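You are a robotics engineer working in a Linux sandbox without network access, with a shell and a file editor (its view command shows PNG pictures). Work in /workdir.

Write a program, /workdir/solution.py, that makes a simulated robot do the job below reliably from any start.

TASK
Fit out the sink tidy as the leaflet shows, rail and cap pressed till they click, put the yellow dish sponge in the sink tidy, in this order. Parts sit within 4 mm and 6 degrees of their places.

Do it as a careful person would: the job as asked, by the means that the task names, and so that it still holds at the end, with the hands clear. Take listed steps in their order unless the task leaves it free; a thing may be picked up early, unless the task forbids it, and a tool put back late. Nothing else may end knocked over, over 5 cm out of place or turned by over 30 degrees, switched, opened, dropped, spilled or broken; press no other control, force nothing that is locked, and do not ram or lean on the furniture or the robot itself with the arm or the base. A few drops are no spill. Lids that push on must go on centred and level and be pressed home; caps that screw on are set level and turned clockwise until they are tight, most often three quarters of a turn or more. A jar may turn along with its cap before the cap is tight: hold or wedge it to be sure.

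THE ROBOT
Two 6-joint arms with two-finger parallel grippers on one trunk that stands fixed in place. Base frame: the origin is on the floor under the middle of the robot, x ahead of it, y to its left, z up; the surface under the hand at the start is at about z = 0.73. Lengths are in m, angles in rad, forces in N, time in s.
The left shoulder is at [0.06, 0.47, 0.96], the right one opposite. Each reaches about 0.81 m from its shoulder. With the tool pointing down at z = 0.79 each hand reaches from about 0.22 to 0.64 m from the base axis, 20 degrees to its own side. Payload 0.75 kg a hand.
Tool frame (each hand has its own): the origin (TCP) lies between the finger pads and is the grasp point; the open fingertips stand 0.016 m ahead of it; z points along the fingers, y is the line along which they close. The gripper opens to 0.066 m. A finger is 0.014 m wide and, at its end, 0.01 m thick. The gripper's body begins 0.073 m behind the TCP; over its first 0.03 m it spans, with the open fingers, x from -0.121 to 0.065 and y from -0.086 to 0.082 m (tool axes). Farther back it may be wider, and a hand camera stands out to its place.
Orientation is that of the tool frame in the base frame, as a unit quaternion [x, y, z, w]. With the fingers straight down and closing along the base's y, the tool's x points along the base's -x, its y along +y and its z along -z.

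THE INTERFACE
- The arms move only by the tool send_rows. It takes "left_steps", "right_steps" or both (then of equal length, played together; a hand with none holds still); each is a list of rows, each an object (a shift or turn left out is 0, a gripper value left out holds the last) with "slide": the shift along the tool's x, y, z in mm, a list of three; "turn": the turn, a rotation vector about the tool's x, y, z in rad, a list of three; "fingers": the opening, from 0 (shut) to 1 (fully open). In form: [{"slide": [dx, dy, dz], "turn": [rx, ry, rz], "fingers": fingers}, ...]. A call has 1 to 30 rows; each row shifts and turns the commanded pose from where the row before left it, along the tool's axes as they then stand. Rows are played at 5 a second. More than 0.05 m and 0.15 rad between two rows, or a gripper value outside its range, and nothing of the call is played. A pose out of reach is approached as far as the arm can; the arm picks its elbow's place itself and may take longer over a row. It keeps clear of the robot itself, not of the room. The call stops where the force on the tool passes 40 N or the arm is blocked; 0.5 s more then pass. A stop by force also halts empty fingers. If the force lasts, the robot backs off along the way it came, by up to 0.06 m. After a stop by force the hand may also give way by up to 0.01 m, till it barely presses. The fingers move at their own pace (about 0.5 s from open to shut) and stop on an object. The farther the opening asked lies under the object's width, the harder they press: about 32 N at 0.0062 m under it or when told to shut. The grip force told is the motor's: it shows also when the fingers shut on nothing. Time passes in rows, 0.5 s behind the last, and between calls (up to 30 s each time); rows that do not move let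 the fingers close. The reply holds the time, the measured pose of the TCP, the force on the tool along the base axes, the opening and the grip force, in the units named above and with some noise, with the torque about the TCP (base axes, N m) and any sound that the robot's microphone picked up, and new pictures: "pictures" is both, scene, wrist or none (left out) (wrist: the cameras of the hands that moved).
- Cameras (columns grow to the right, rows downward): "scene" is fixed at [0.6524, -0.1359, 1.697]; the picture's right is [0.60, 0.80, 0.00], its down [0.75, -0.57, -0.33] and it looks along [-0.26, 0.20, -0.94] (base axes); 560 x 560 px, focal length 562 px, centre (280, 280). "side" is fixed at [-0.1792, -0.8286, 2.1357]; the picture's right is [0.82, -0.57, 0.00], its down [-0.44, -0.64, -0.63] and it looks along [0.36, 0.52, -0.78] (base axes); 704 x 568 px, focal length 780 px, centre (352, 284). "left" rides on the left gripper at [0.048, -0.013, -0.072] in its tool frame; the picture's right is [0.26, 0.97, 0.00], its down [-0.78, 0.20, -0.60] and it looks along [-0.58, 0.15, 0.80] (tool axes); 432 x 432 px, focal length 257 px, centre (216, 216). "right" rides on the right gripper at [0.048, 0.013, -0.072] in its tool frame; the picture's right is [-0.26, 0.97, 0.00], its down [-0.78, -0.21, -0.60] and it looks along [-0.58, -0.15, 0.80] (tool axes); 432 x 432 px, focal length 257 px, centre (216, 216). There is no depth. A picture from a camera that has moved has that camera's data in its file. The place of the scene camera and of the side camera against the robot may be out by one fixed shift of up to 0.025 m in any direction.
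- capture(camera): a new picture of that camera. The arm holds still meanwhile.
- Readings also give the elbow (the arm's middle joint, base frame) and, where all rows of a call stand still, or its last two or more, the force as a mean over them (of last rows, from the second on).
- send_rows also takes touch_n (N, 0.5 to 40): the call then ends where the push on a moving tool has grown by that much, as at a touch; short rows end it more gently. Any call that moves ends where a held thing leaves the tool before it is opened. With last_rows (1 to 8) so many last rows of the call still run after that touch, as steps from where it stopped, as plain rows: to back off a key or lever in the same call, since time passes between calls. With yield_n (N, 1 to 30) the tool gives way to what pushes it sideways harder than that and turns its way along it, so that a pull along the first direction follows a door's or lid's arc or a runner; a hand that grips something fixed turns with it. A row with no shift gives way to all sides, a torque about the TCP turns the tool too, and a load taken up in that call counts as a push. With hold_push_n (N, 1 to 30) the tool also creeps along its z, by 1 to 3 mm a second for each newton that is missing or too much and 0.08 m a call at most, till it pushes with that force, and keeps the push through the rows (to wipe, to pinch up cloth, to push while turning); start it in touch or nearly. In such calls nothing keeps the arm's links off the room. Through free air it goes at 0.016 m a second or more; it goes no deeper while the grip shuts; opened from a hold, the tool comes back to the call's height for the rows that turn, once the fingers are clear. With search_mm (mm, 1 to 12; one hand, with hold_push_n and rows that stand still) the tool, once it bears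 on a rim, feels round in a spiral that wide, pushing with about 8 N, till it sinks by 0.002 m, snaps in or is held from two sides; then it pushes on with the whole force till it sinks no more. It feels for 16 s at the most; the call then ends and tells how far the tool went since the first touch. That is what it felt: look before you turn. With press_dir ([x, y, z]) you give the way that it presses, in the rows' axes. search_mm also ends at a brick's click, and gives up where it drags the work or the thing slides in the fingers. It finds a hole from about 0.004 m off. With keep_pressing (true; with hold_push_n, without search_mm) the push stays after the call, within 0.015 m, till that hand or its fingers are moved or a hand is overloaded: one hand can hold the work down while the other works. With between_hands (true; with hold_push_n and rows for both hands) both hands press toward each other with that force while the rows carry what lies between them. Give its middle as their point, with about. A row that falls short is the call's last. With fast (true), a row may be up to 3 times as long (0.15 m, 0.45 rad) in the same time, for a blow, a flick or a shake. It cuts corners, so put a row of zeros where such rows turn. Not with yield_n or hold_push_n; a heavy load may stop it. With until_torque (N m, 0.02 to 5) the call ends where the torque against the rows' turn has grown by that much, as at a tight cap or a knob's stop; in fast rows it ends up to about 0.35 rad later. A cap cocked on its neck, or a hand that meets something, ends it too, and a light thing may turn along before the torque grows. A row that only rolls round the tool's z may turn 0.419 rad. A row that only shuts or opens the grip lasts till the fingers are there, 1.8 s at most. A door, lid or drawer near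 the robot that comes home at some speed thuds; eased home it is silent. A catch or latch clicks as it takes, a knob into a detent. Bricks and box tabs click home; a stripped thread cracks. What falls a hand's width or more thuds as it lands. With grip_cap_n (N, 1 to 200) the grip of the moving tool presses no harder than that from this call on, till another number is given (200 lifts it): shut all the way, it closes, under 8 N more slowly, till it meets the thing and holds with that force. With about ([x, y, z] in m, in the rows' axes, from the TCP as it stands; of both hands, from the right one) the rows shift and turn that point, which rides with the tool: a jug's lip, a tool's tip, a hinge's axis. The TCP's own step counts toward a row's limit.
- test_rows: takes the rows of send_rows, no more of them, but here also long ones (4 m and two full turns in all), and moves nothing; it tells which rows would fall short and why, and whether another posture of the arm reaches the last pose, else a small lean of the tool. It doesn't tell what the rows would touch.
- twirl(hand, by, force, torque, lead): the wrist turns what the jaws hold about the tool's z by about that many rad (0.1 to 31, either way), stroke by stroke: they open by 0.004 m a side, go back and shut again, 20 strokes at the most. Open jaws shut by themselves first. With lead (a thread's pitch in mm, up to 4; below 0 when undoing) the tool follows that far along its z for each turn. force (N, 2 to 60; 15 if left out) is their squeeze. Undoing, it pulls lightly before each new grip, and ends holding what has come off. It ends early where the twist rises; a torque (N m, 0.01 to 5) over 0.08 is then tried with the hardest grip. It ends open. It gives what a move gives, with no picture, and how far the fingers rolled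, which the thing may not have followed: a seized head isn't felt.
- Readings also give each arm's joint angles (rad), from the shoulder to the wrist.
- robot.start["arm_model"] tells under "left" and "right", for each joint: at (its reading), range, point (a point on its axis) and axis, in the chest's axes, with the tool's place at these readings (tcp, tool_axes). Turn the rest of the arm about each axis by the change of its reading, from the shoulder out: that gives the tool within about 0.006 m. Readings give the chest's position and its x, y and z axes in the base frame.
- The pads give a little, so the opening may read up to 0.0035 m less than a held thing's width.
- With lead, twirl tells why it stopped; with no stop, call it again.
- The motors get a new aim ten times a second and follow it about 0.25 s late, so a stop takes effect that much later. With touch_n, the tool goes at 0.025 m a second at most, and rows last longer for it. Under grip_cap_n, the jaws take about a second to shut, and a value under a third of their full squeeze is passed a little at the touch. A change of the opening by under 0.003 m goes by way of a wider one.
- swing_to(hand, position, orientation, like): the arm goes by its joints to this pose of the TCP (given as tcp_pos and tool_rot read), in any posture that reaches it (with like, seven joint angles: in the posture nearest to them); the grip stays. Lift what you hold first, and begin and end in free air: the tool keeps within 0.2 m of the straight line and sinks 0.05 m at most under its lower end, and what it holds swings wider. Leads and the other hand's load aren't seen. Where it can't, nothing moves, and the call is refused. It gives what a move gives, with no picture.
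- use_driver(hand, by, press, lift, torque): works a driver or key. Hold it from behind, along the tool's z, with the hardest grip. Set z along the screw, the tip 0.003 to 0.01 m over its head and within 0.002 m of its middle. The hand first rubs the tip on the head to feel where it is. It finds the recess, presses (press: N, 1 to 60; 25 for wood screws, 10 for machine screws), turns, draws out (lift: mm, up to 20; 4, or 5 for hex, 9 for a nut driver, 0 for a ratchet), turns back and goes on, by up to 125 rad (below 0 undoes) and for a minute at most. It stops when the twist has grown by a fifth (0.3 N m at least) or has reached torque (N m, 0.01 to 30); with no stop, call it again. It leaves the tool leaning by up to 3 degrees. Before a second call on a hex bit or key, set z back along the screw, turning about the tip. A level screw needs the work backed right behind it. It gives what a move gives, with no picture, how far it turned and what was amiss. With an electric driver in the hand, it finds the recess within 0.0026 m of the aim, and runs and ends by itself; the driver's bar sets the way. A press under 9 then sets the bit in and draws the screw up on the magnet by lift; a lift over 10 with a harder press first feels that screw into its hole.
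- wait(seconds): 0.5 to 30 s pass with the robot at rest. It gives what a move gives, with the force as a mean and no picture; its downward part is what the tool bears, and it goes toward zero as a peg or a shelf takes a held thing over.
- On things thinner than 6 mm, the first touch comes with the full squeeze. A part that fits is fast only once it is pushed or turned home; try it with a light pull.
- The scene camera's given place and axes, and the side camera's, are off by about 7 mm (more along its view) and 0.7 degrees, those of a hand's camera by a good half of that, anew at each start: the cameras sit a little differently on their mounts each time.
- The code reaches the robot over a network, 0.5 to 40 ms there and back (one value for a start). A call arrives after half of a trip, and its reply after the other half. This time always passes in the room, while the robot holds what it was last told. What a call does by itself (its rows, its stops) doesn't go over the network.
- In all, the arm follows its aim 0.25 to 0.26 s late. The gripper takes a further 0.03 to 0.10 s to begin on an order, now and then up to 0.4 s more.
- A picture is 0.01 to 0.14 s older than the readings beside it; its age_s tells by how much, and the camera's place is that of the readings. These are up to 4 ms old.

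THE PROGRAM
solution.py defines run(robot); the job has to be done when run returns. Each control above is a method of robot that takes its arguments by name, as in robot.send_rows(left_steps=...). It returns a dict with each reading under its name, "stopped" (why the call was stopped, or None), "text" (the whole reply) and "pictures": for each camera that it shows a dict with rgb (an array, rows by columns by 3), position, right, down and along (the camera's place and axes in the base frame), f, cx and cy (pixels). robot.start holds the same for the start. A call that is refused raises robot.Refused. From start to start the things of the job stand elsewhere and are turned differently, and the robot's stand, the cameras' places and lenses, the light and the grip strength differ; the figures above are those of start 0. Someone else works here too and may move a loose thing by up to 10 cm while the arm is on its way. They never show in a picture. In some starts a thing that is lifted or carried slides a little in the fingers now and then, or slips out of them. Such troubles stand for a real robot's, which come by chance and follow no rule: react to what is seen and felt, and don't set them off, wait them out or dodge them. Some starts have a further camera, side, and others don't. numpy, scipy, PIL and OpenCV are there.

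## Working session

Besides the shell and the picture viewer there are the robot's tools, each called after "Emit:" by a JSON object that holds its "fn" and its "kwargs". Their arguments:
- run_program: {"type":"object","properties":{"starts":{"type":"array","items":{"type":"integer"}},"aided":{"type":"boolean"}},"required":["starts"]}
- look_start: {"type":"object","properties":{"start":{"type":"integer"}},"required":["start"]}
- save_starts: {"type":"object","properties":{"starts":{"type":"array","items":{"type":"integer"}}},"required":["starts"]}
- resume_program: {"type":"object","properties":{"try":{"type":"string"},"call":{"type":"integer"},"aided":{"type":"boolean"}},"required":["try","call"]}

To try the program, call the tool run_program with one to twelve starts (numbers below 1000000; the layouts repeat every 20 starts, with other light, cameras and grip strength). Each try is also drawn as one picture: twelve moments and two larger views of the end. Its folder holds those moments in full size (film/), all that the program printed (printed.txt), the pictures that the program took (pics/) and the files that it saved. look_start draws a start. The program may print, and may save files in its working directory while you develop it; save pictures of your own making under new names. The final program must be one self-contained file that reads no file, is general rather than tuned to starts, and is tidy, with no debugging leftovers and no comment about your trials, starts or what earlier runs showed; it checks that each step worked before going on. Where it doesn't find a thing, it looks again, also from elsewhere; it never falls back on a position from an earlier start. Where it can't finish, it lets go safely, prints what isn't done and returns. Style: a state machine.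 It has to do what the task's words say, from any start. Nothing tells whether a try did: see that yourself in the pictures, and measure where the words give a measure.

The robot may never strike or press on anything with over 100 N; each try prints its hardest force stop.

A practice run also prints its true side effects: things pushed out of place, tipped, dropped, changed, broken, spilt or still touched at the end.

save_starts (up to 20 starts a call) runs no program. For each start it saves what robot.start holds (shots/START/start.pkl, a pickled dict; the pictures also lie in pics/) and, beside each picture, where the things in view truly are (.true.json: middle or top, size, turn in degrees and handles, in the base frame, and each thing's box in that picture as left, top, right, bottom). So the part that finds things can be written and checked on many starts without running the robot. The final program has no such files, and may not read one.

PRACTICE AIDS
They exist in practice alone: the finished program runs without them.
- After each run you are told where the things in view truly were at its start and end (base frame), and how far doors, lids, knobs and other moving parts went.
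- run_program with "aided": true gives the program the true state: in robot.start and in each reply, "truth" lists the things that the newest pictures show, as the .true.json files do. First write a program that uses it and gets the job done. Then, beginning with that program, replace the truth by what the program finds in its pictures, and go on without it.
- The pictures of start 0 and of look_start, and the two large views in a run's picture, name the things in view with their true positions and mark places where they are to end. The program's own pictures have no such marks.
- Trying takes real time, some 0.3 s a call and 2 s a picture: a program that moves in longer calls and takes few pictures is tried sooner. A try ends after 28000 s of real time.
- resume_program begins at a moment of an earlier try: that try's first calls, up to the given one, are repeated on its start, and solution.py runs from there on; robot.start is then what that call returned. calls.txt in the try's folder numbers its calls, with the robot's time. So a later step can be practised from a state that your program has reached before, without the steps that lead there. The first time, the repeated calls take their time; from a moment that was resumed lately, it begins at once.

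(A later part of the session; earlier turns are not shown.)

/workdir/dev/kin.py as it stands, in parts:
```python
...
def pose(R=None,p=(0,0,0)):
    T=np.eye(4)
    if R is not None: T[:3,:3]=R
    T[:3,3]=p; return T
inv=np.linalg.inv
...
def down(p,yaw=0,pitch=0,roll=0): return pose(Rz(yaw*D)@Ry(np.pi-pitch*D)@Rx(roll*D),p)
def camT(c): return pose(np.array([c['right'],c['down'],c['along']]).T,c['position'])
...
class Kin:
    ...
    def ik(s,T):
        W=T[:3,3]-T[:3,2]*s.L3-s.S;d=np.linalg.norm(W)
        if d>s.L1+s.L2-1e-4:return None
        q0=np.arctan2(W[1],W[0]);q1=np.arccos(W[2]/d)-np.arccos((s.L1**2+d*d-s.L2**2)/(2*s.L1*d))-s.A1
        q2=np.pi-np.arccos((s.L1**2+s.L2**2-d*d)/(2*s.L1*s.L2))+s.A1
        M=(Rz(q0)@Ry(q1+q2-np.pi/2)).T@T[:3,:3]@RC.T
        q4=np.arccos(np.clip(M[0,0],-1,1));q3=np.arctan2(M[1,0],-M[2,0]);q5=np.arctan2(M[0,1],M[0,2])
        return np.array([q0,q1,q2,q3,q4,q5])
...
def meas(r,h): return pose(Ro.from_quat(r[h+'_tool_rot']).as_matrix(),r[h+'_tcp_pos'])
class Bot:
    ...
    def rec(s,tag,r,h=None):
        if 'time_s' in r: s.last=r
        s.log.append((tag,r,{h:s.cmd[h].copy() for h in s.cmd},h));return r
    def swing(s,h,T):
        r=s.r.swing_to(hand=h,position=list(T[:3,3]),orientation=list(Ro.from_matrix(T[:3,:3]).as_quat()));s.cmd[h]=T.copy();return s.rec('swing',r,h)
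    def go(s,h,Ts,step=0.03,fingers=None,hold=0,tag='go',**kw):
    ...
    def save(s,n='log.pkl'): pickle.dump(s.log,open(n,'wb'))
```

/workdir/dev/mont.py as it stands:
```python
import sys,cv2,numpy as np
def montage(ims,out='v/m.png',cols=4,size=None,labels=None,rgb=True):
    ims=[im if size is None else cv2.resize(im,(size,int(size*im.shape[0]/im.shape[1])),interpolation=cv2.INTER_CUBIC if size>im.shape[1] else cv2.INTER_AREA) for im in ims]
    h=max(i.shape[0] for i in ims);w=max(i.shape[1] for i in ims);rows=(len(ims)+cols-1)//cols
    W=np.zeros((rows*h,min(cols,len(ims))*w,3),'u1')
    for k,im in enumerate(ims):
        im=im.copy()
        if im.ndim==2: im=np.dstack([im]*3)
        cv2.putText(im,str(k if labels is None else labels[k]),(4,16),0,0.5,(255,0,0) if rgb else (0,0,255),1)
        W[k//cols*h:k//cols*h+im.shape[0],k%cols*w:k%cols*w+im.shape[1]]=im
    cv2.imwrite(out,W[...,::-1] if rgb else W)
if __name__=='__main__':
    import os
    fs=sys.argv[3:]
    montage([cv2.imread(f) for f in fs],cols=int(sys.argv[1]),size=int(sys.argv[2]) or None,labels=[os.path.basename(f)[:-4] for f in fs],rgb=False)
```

Emit:
{"fn": "run_program", "kwargs": {"starts": [13,0,6], "aided": true}}

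```text
start 13: the program ran to its end; ended at 180 s after 174 calls; force stops 0; side effects: none; picture: runs/005_start13/film.png
truly, at the start (base frame, m): sink tidy middle [0.308, -0.002, 0.748], turned -89.0 degrees; drain grid middle [0.474, 0.061, 0.76], turned -90.0 degrees; soap bottle middle [0.268, -0.224, 0.783], turned -82.0 degrees; pot brush middle [0.354, -0.227, 0.769], turned 133.0 degrees; cloth rail middle [0.476, -0.255, 0.799], turned -91.0 degrees; soap cap middle [0.228, -0.325, 0.743], turned -137.0 degrees; dish sponge middle [0.335, 0.262, 0.75]; sink tidy top [0.299, 0.029, 0.741], turned -89.0 degrees; rail block middle [0.476, -0.255, 0.75], turned -91.0 degrees; steel bowl middle [0.338, 0.304, 0.767], turned -95.0 degrees; dish sponge middle [0.342, 0.346, 0.75]; leaflet middle [0.646, 0.033, 0.863], turned -90.0 degrees
truly, at the end (base frame, m): sink tidy middle [0.308, -0.002, 0.748], turned -89.0 degrees; drain grid middle [0.474, 0.061, 0.76], turned -90.0 degrees; soap bottle middle [0.268, -0.224, 0.783], turned -82.0 degrees; pot brush middle [0.354, -0.227, 0.769], turned 133.0 degrees; cloth rail middle [0.476, -0.255, 0.799], turned -91.0 degrees; soap cap middle [0.228, -0.325, 0.743], turned -137.0 degrees; dish sponge middle [0.335, 0.262, 0.75]; sink tidy top [0.299, 0.029, 0.741], turned -89.0 degrees; dish sponge middle [0.342, 0.346, 0.75]; steel bowl middle [0.338, 0.304, 0.767], turned -95.0 degrees; rail block middle [0.476, -0.255, 0.75], turned -91.0 degrees

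start 0: the program ran to its end; ended at 175 s after 174 calls; force stops 0; side effects: none; picture: runs/005_start0/film.png
truly, at the start (base frame, m): sink tidy middle [0.382, 0.051, 0.748], turned -88.0 degrees; drain grid middle [0.56, 0.046, 0.76], turned -83.0 degrees; soap bottle middle [0.382, -0.184, 0.783], turned -16.0 degrees; pot brush middle [0.382, -0.292, 0.769], turned -169.0 degrees; cloth rail middle [0.514, -0.19, 0.799], turned -60.0 degrees; soap cap middle [0.299, -0.135, 0.743], turned 103.0 degrees; dish sponge middle [0.455, 0.321, 0.75]; sink tidy top [0.373, 0.081, 0.741], turned -88.0 degrees; rail block middle [0.514, -0.19, 0.75], turned -60.0 degrees; steel bowl middle [0.454, 0.363, 0.767], turned -89.0 degrees; dish sponge middle [0.453, 0.405, 0.75]
truly, at the end (base frame, m): sink tidy middle [0.382, 0.051, 0.748], turned -88.0 degrees; drain grid middle [0.56, 0.046, 0.76], turned -83.0 degrees; soap bottle middle [0.382, -0.184, 0.783], turned -16.0 degrees; pot brush middle [0.382, -0.292, 0.769], turned -169.0 degrees; cloth rail middle [0.514, -0.19, 0.799], turned -60.0 degrees; soap cap middle [0.299, -0.135, 0.743], turned 103.0 degrees; dish sponge middle [0.455, 0.321, 0.75]; sink tidy top [0.373, 0.081, 0.741], turned -88.0 degrees; dish sponge middle [0.453, 0.405, 0.75]; steel bowl middle [0.454, 0.363, 0.767], turned -89.0 degrees; rail block middle [0.514, -0.19, 0.75], turned -60.0 degrees

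start 6: the program ran to its end; ended at 176 s after 171 calls; force stops 0; side effects: none; picture: runs/005_start6/film.png
truly, at the start (base frame, m): sink tidy middle [0.415, -0.053, 0.748], turned -87.0 degrees; drain grid middle [0.588, -0.034, 0.76], turned -94.0 degrees; soap bottle middle [0.425, -0.305, 0.783], turned 136.0 degrees; pot brush middle [0.454, -0.397, 0.769], turned 148.0 degrees; cloth rail middle [0.608, -0.257, 0.799], turned -81.0 degrees; soap cap middle [0.521, -0.344, 0.743], turned -174.0 degrees; dish sponge middle [0.496, 0.205, 0.75]; sink tidy top [0.405, -0.023, 0.741], turned -87.0 degrees; steel bowl middle [0.501, 0.247, 0.767], turned -97.0 degrees; dish sponge middle [0.506, 0.288, 0.75]; rail block middle [0.608, -0.257, 0.75], turned -81.0 degrees
truly, at the end (base frame, m): sink tidy middle [0.415, -0.053, 0.748], turned -87.0 degrees; drain grid middle [0.588, -0.034, 0.76], turned -94.0 degrees; soap bottle middle [0.425, -0.305, 0.783], turned 136.0 degrees; pot brush middle [0.454, -0.397, 0.769], turned 148.0 degrees; cloth rail middle [0.608, -0.257, 0.799], turned -81.0 degrees; soap cap middle [0.521, -0.344, 0.743], turned -174.0 degrees; dish sponge middle [0.496, 0.205, 0.75]; sink tidy top [0.405, -0.023, 0.741], turned -87.0 degrees; dish sponge middle [0.506, 0.288, 0.75]; steel bowl middle [0.501, 0.247, 0.767], turned -97.0 degrees
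unreachable [0.41 0.04 0.96] [-0.76  0.94  0.44 -0.38  1.84 -0.32]
unreachable [0.45 0.01 0.89] [-0.72  1.08  0.43 -0.48  1.61  0.95]
unreachable [0.46 0.01 0.88] [-0.71  1.17  0.28 -0.47  1.66  0.92]
```

```bash
cd /workdir; cat > dev/fric.py <<'E'
import sys;sys.path.insert(0,'dev')
from kin import *
np.set_printoptions(precision=1)
ims=[]
for s in (13,0,6):
  L=pickle.load(open(f'runs/005_start{s}/log.pkl','rb'))
  for h in('right','left'):
    k=Kin(h);rows=[];pq=None
    for tag,r,c,hh in L:
        if hh!=h:continue
        q=k.ik(meas(r,h));qc=k.ik(c[h])
        if pq is not None and tag=='small': rows.append(np.r_[q,q-qc,q-pq,qc-pc])
        pq=q;pc=qc
    A=np.array(rows);q=A[:,:6];e=A[:,6:12]*1e3;dq=A[:,12:18]*1e3
    print(s,h)
    for j in range(6):
        m=abs(dq[:,j])>4
        X=np.c_[np.ones(len(q)),np.sign(dq[:,j]),np.sin(q[:,1]+.197)-.8,np.sin(q[:,1]+q[:,2])-1,dq[:,j]/100][m][:,[0,1,2,3,4] if j in(1,2) else [0,1,4]]
        w=np.linalg.lstsq(X,e[m,j],rcond=None)[0];print('  j',j,m.sum(),w,'sd %.1f'%np.std(X@w-e[m,j]),'still',np.percentile(e[~m,j],[0,50,100]) if (~m).any() else '')
    im=np.full((300,1800,3),255,'u1')
    for j in range(6):
        cv2.line(im,(j*300,150),(j*300+290,150),(200,200,200));cv2.line(im,(j*300+150,0),(j*300+150,300),(200,200,200))
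        for a,b in zip(dq[:,j],e[:,j]): cv2.circle(im,(int(j*300+150+np.clip(a*2,-145,145)),int(150-b*4)),2,(0,0,200),-1)
    ims.append(im)
cv2.imwrite('v/m.png',np.vstack(ims[:3]))
E
python3 dev/fric.py
```

```text
13 right
  j 0 42 [ 1.3 -6.1  5.2] sd 1.8 still [-10.6   0.8  12.9]
  j 1 50 [ 24.5 -12.6  14.9  17.4  -6.8] sd 4.1 still [ 7.  21.7 45. ]
  j 2 54 [  8.1  -9.    5.7 -36.7  -3.5] sd 6.1 still [-12.4   8.6  23.4]
  j 3 59 [ -1.2  -2.1 -10.1] sd 3.8 still [-8.6 -1.4  6.9]
  j 4 61 [-0.  -2.8 -3.2] sd 4.9 still [-4.8 -0.6  9.4]
  j 5 58 [ 1.  -3.7 -8.6] sd 4.3 still [-5.6 -0.8  7.4]
13 left
  j 0 44 [ 0.9 -5.9  6.9] sd 1.7 still [-6.9  1.9  6.5]
  j 1 42 [ 21.3 -12.7  36.8 -45.5  -4.7] sd 3.5 still [ 0.9 13.1 33.4]
  j 2 63 [ 12.1  -8.5 -32.4  99.9  -1.3] sd 6.3 still [ 2.8 19.6 25.5]
  j 3 53 [-0.1 -2.1 -6.6] sd 3.4 still [-6.3  0.4  4.5]
  j 4 64 [-0.6 -1.5 -2.7] sd 5.2 still [-5.1 -0.1  6.8]
  j 5 53 [ 2.3 -3.9 -8.1] sd 3.4 still [-9.2 -2.   8.7]
0 right
  j 0 39 [ 0.9 -7.1 13.4] sd 1.6 still [-7.7 -1.  10.3]
  j 1 44 [ 24.2 -12.1   1.   67.9 -11.5] sd 3.6 still [ 9.2 25.  42.7]
  j 2 54 [  7.   -7.4  20.1 -90.7  -8.6] sd 6.2 still [-5.6  3.2 18.4]
  j 3 61 [ -1.7  -1.6 -10.7] sd 3.6 still [-11.4  -4.1   2.2]
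  j 4 67 [ 1.5 -3.8 -2.5] sd 4.7 still [-0.7  2.8  3.5]
  j 5 53 [ 2.  -5.  -7.3] sd 4.2 still [-9.3  1.3 11.9]
0 left
  j 0 33 [ 0.4 -4.9  8.6] sd 2.0 still [-7.1  0.3  8.8]
  j 1 50 [ 22.1 -13.1  16.6  -1.8  -3. ] sd 3.6 still [ 1.9 16.9 35.4]
  j 2 64 [11.7 -7.2  2.3 24.5 -4.4] sd 5.1 still [-2.6 11.2 22.4]
  j 3 49 [-0.2 -2.4 -3.1] sd 4.0 still [-7.4  0.1  9.7]
  j 4 63 [ 1.1 -1.5 -5.8] sd 4.5 still [-2.8 -1.   5.8]
  j 5 48 [ 0.  -6.3 -1.2] sd 3.6 still [-7.6 -0.4 12.2]
6 right
  j 0 35 [-1.7 -6.2  8.1] sd 1.4 still [-10.6  -0.9   8. ]
  j 1 42 [ 21.2 -14.3   5.8  34.2   0. ] sd 3.8 still [ 4.4 20.8 39.3]
  j 2 58 [ 13.8 -11.7  18.1 -13.2   0.6] sd 5.8 still [ 3.1 15.8 28.8]
  j 3 59 [ -1.3  -1.2 -14.4] sd 3.5 still [-9.2 -2.5  5.8]
  j 4 64 [ 0.  -2.5 -3. ] sd 4.8 still [-5.1  1.1  6.2]
  j 5 55 [ -1.8  -3.5 -10.3] sd 3.6 still [-6.5 -1.7  8.4]
6 left
  j 0 25 [-1.  -6.9 13.3] sd 1.7 still [-10.6   1.7   7.2]
  j 1 43 [ 22.  -13.8  17.2 -97.4  -4.4] sd 5.2 still [12.3 30.1 47.2]
  j 2 61 [ 11.9  -8.6   6.6 121.6  -2.8] sd 10.3 still [ 3.6  8.5 20.3]
  j 3 55 [ 1.5 -2.8 -2. ] sd 2.8 still [-9.3 -0.6  8.7]
  j 4 61 [-0.7 -1.  -3.4] sd 6.4 still [-6.5  4.4  7.4]
  j 5 44 [-2.1 -4.4 -3.2] sd 3.7 still [-11.2  -0.1   9.1]
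```

View /workdir/v/m.png

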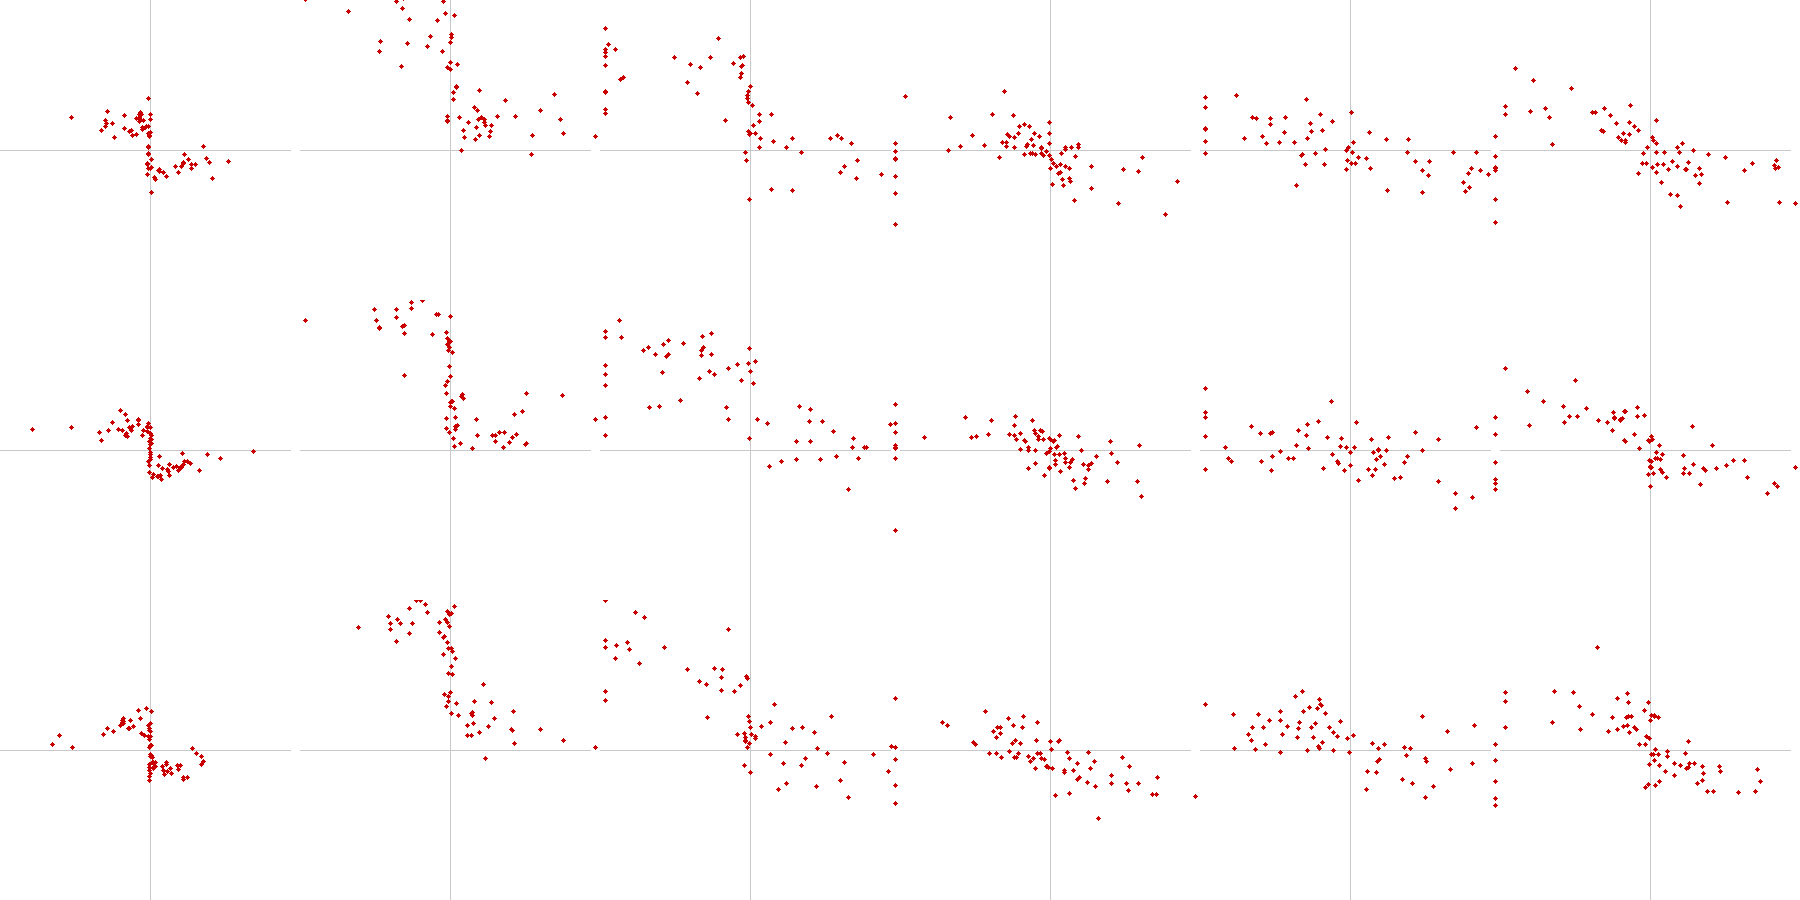

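```bash
cd /workdir
cat dev/kin.py > solution.py; cat >> solution.py <<'E'
def run(robot):
    b=Bot(robot)
    b.swing('left',down((0.3,0.45,1.05),-20));b.swing('right',down((0.3,-0.45,1.05),20))
    b.rec('scene',robot.capture(camera='scene'))
    def shot(h,p,yaw,pitch,tag,up=None):
        X=down(p,yaw,pitch)
        if up: b.go(h,[pose(b.cmd[h][:3,:3],np.r_[b.cmd[h][:2,3],up]),down(np.r_[p[:2],up],yaw,pitch)])
        b.go(h,X,hold=1,pictures='wrist',tag=tag)
    shot('right',(0.225,-0.36,0.85),90,10,'cap',0.93)
    shot('right',(0.222,-0.345,0.775),90,15,'cap')
    shot('right',(0.25,-0.27,0.86),70,10,'bottle',0.9)
    shot('right',(0.26,-0.235,0.875),70,-5,'bottle')
    shot('right',(0.25,-0.28,0.81),70,15,'bottle')
    shot('right',(0.36,-0.26,0.82),90,10,'brush',0.93)
    shot('right',(0.36,-0.285,0.79),90,20,'brush')
    shot('right',(0.43,-0.25,0.90),0,0,'rail',0.93)
    shot('right',(0.44,-0.28,0.87),0,0,'rail')
    shot('right',(0.45,-0.21,0.89),30,0,'rail')
    shot('right',(0.47,-0.25,0.91),90,0,'rail')
    shot('right',(0.46,-0.07,0.83),80,15,'grid',0.93)
    shot('right',(0.46,-0.04,0.82),60,20,'grid')
    shot('right',(0.37,-0.07,0.80),60,10,'tidy')
    b.go('right',down((0.3,-0.3,1.0),20))
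    shot('left',(0.42,0.10,0.80),0,10,'grid',0.95)
    shot('left',(0.44,0.15,0.81),-30,15,'grid')
    shot('left',(0.37,0.10,0.79),-50,10,'tidy')
    shot('left',(0.31,0.08,0.80),-20,-10,'tidy')
    shot('left',(0.32,0.28,0.87),0,0,'sponge',0.95)
    b.go('left',down((0.35,0.12,1.0),0))
    for yaw,f in((0,1),(90,1),(-80,1),(0,0),(90,0)):
        b.go('left',down((0.35,0.12,0.95),yaw),fingers=f,pictures='wrist',tag='self')
        b.go('right',down((0.35,-0.07,0.985),90,50),hold=1,pictures='wrist',tag='other',fingers=1)
    for f in (0.0,0.2,0.4,0.6,0.8):
        b.go('right',down((0.35,-0.4,0.95),0,0),hold=4,pictures='wrist',tag='self',fingers=f)
    b.save()
E
```

```text
(no output)
```

Emit:
{"fn": "run_program", "kwargs": {"starts": [13]}}

```text
start 13: the program ran to its end; ended at 97 s after 46 calls; force stops 0; side effects: none; picture: runs/006_start13/film.png
truly, at the start (base frame, m): sink tidy middle [0.308, -0.002, 0.748], turned -89.0 degrees; drain grid middle [0.474, 0.061, 0.76], turned -90.0 degrees; soap bottle middle [0.268, -0.224, 0.783], turned -82.0 degrees; pot brush middle [0.354, -0.227, 0.769], turned 133.0 degrees; cloth rail middle [0.476, -0.255, 0.799], turned -91.0 degrees; soap cap middle [0.228, -0.325, 0.743], turned -137.0 degrees; dish sponge middle [0.335, 0.262, 0.75]; sink tidy top [0.299, 0.029, 0.741], turned -89.0 degrees; rail block middle [0.476, -0.255, 0.75], turned -91.0 degrees; steel bowl middle [0.338, 0.304, 0.767], turned -95.0 degrees; dish sponge middle [0.342, 0.346, 0.75]; leaflet middle [0.646, 0.033, 0.863], turned -90.0 degrees
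truly, at the end (base frame, m): sink tidy middle [0.308, -0.002, 0.748], turned -89.0 degrees; drain grid middle [0.474, 0.061, 0.76], turned -90.0 degrees; soap bottle middle [0.268, -0.224, 0.783], turned -82.0 degrees; pot brush middle [0.354, -0.227, 0.769], turned 133.0 degrees; cloth rail middle [0.476, -0.255, 0.799], turned -91.0 degrees; soap cap middle [0.228, -0.325, 0.743], turned -137.0 degrees; dish sponge middle [0.335, 0.262, 0.75]; sink tidy top [0.299, 0.029, 0.741], turned -89.0 degrees; steel bowl middle [0.338, 0.304, 0.767], turned -95.0 degrees; dish sponge middle [0.342, 0.346, 0.75]; rail block middle [0.476, -0.255, 0.75], turned -91.0 degrees; leaflet middle [0.646, 0.033, 0.863], turned -90.0 degrees
```

```bash
cd /workdir; python3 - <<'E'
import sys;sys.path.insert(0,'dev')
from kin import *
from mont import montage
L=pickle.load(open('runs/006_start13/log.pkl','rb'))
I=[i for i,l in enumerate(L) if l[1].get('pictures') and l[0] not in('start','scene','self')]
print([(i,L[i][0]) for i in I])
I=[i for i in I if L[i][0]!='sponge']
montage([list(L[i][1]['pictures'].values())[0]['rgb'] for i in I],cols=6,size=325,labels=I)
E
```

```text
[(5, 'cap'), (6, 'cap'), (8, 'bottle'), (9, 'bottle'), (10, 'bottle'), (12, 'brush'), (13, 'brush'), (15, 'rail'), (16, 'rail'), (17, 'rail'), (18, 'rail'), (20, 'grid'), (21, 'grid'), (22, 'tidy'), (25, 'grid'), (26, 'grid'), (27, 'tidy'), (28, 'tidy'), (30, 'sponge'), (33, 'other'), (35, 'other'), (37, 'other'), (39, 'other'), (41, 'other')]
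```

View /workdir/v/m.png

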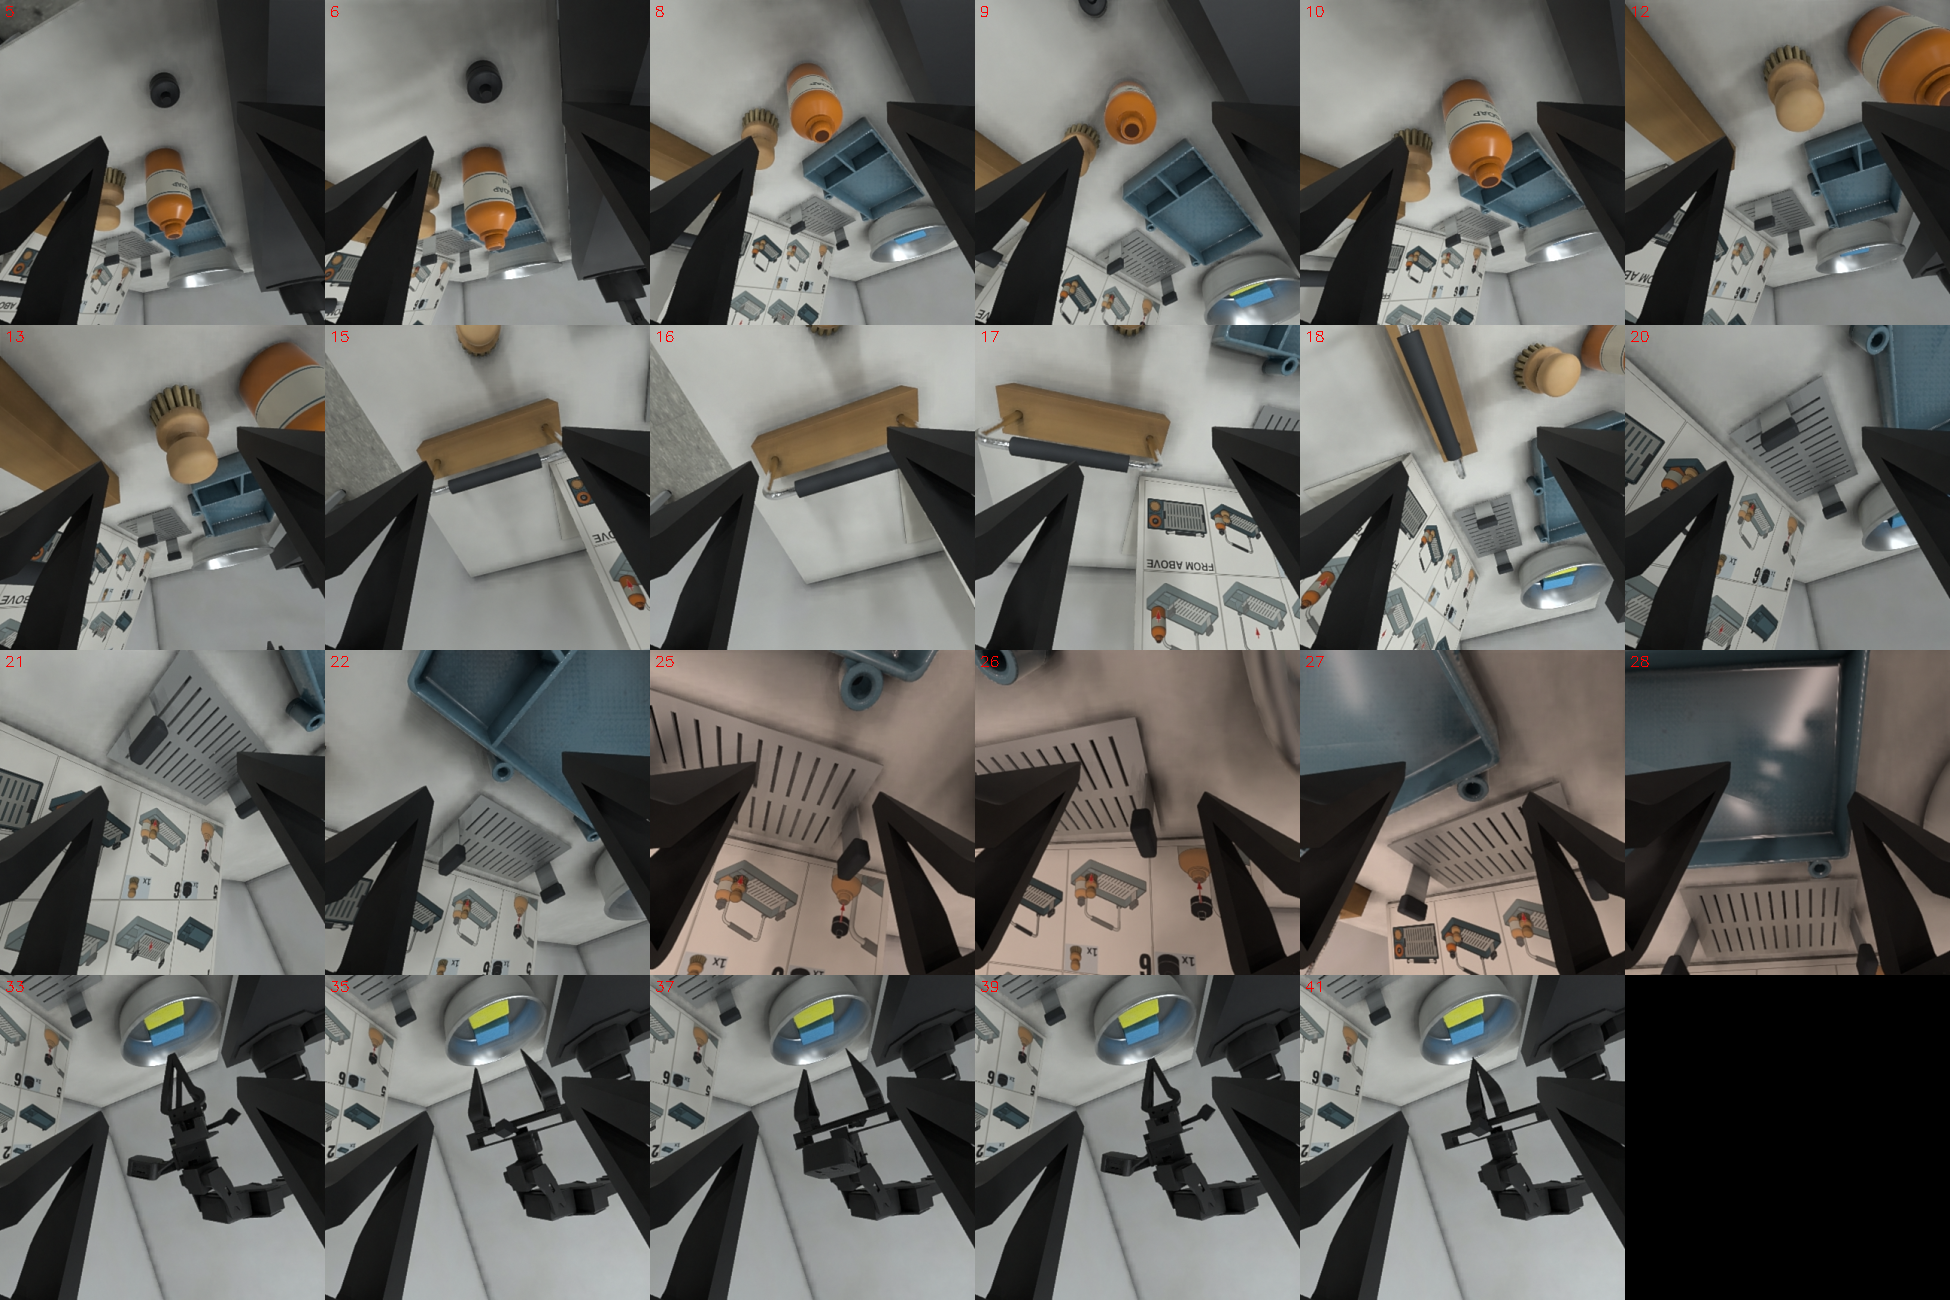

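```bash
cd /workdir; python3 - <<'E'
import sys;sys.path.insert(0,'dev')
from kin import *
from mont import montage
L=pickle.load(open('runs/006_start13/log.pkl','rb'))
def crop(i,x,y,s):
    im=list(L[i][1]['pictures'].values())[0]['rgb'];x=int(x*432/325);y=int(y*432/325)
    im=cv2.getRectSubPix(im,(s,s),(x,y));return np.uint8(255*(im/255.)**.65)
montage([crop(6,160,82,70),crop(6,165,205,160),crop(10,185,160,90),crop(13,185,110,150),crop(25,210,40,90),crop(25,200,190,110),crop(21,150,80,130),crop(33,180,150,200),crop(35,195,140,200),crop(41,180,140,200)],cols=5,size=390)
E
```

```text
(no output)
```

View /workdir/v/m.png

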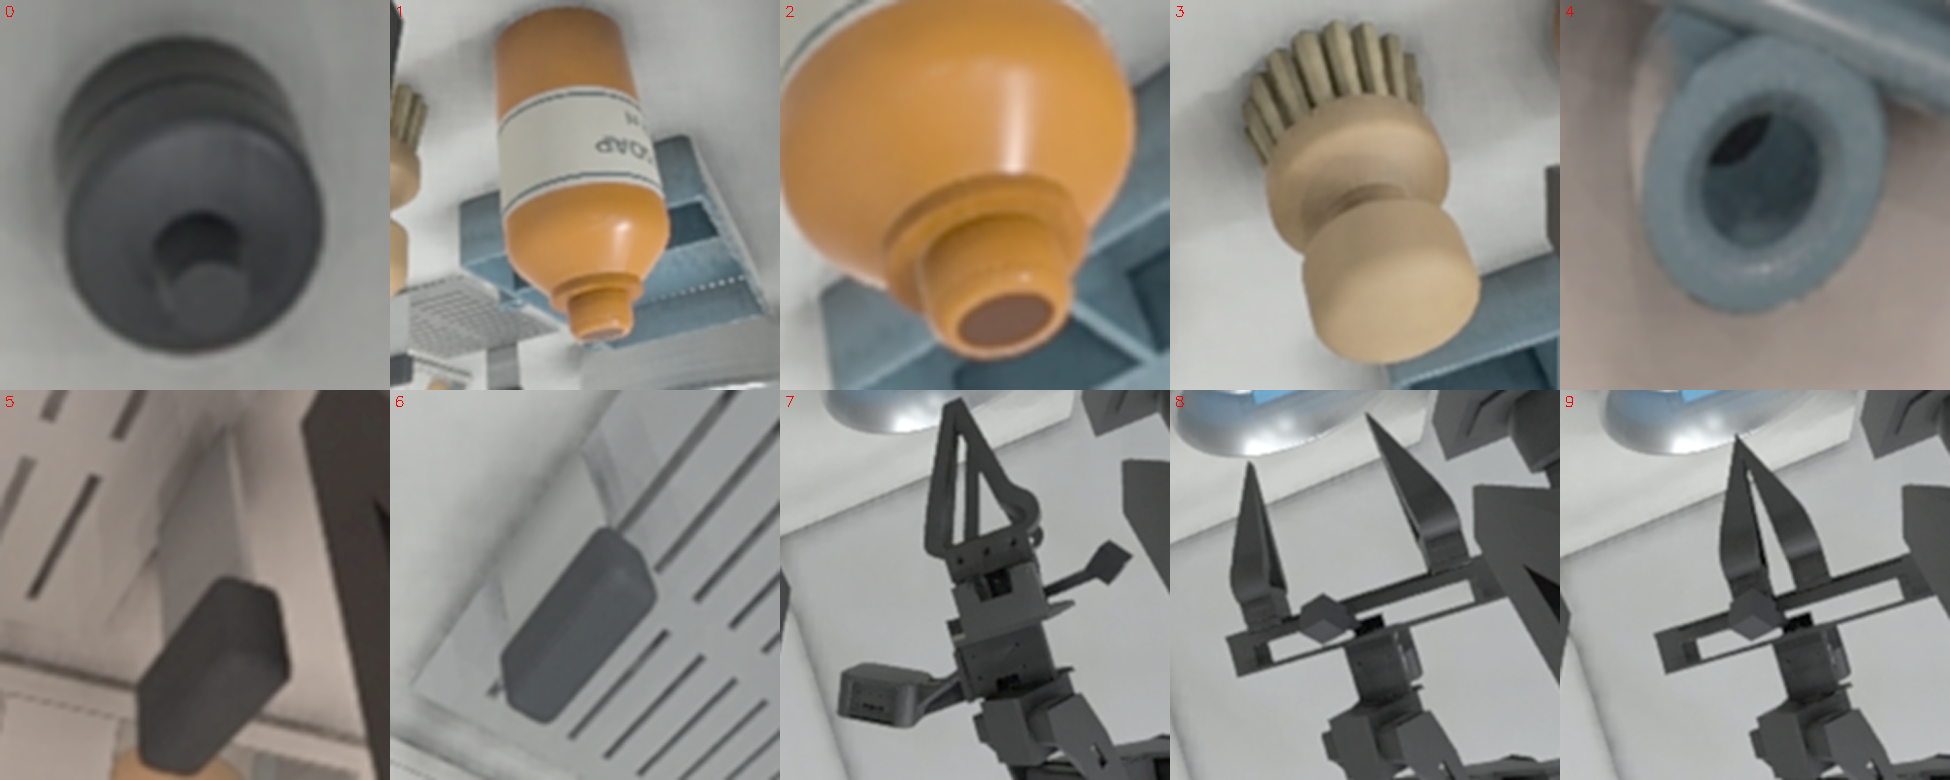

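```bash
cd /workdir; python3 - <<'E'
import sys;sys.path.insert(0,'dev')
from kin import *
from mont import montage
L=pickle.load(open('runs/006_start13/log.pkl','rb'))
I=[i for i,l in enumerate(L) if l[0]=='self']
print([(i,L[i][3],L[i][1][L[i][3]+'_width']) for i in I])
ims=[]
for i in [42,44,46]:
    im=list(L[i][1]['pictures'].values())[0]['rgb'];im=np.uint8(255*(im/255.)**.5);im=cv2.resize(im,None,fx=1.5,fy=1.5,interpolation=cv2.INTER_CUBIC)
    for k in range(0,432,50): cv2.line(im,(int(k*1.5),0),(int(k*1.5),8),(255,0,0));cv2.line(im,(0,int(k*1.5)),(8,int(k*1.5)),(255,0,0))
    ims.append(im)
montage(ims,cols=3)
for h in('left','right'):
    A=[]
    for s in range(20):
        d=pickle.load(open(f'shots/{s}/start.pkl','rb'));A.append(inv(meas(d,h))@camT(d['pictures'][h]))
    print(h,np.round(np.mean(A,0),4).tolist(),np.std(A,0).max())
E
```

```text
[(32, 'left', 0.066), (34, 'left', 0.066), (36, 'left', 0.066), (38, 'left', 0.0), (40, 'left', 0.0), (42, 'right', 0.0), (43, 'right', 0.0128), (44, 'right', 0.0262), (45, 'right', 0.0399), (46, 'right', 0.0531)]
left [[0.2562, -0.7756, -0.5768, 0.0484], [0.9666, 0.2059, 0.1525, -0.0129], [0.0004, -0.5967, 0.8025, -0.0725], [0.0, 0.0, 0.0, 1.0]] 0.0012084726339304764
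right [[-0.2567, -0.7757, -0.5766, 0.0483], [0.9665, -0.206, -0.153, 0.0129], [-0.0001, -0.5966, 0.8026, -0.0737], [0.0, 0.0, 0.0, 1.0]] 0.001382566452724294
```

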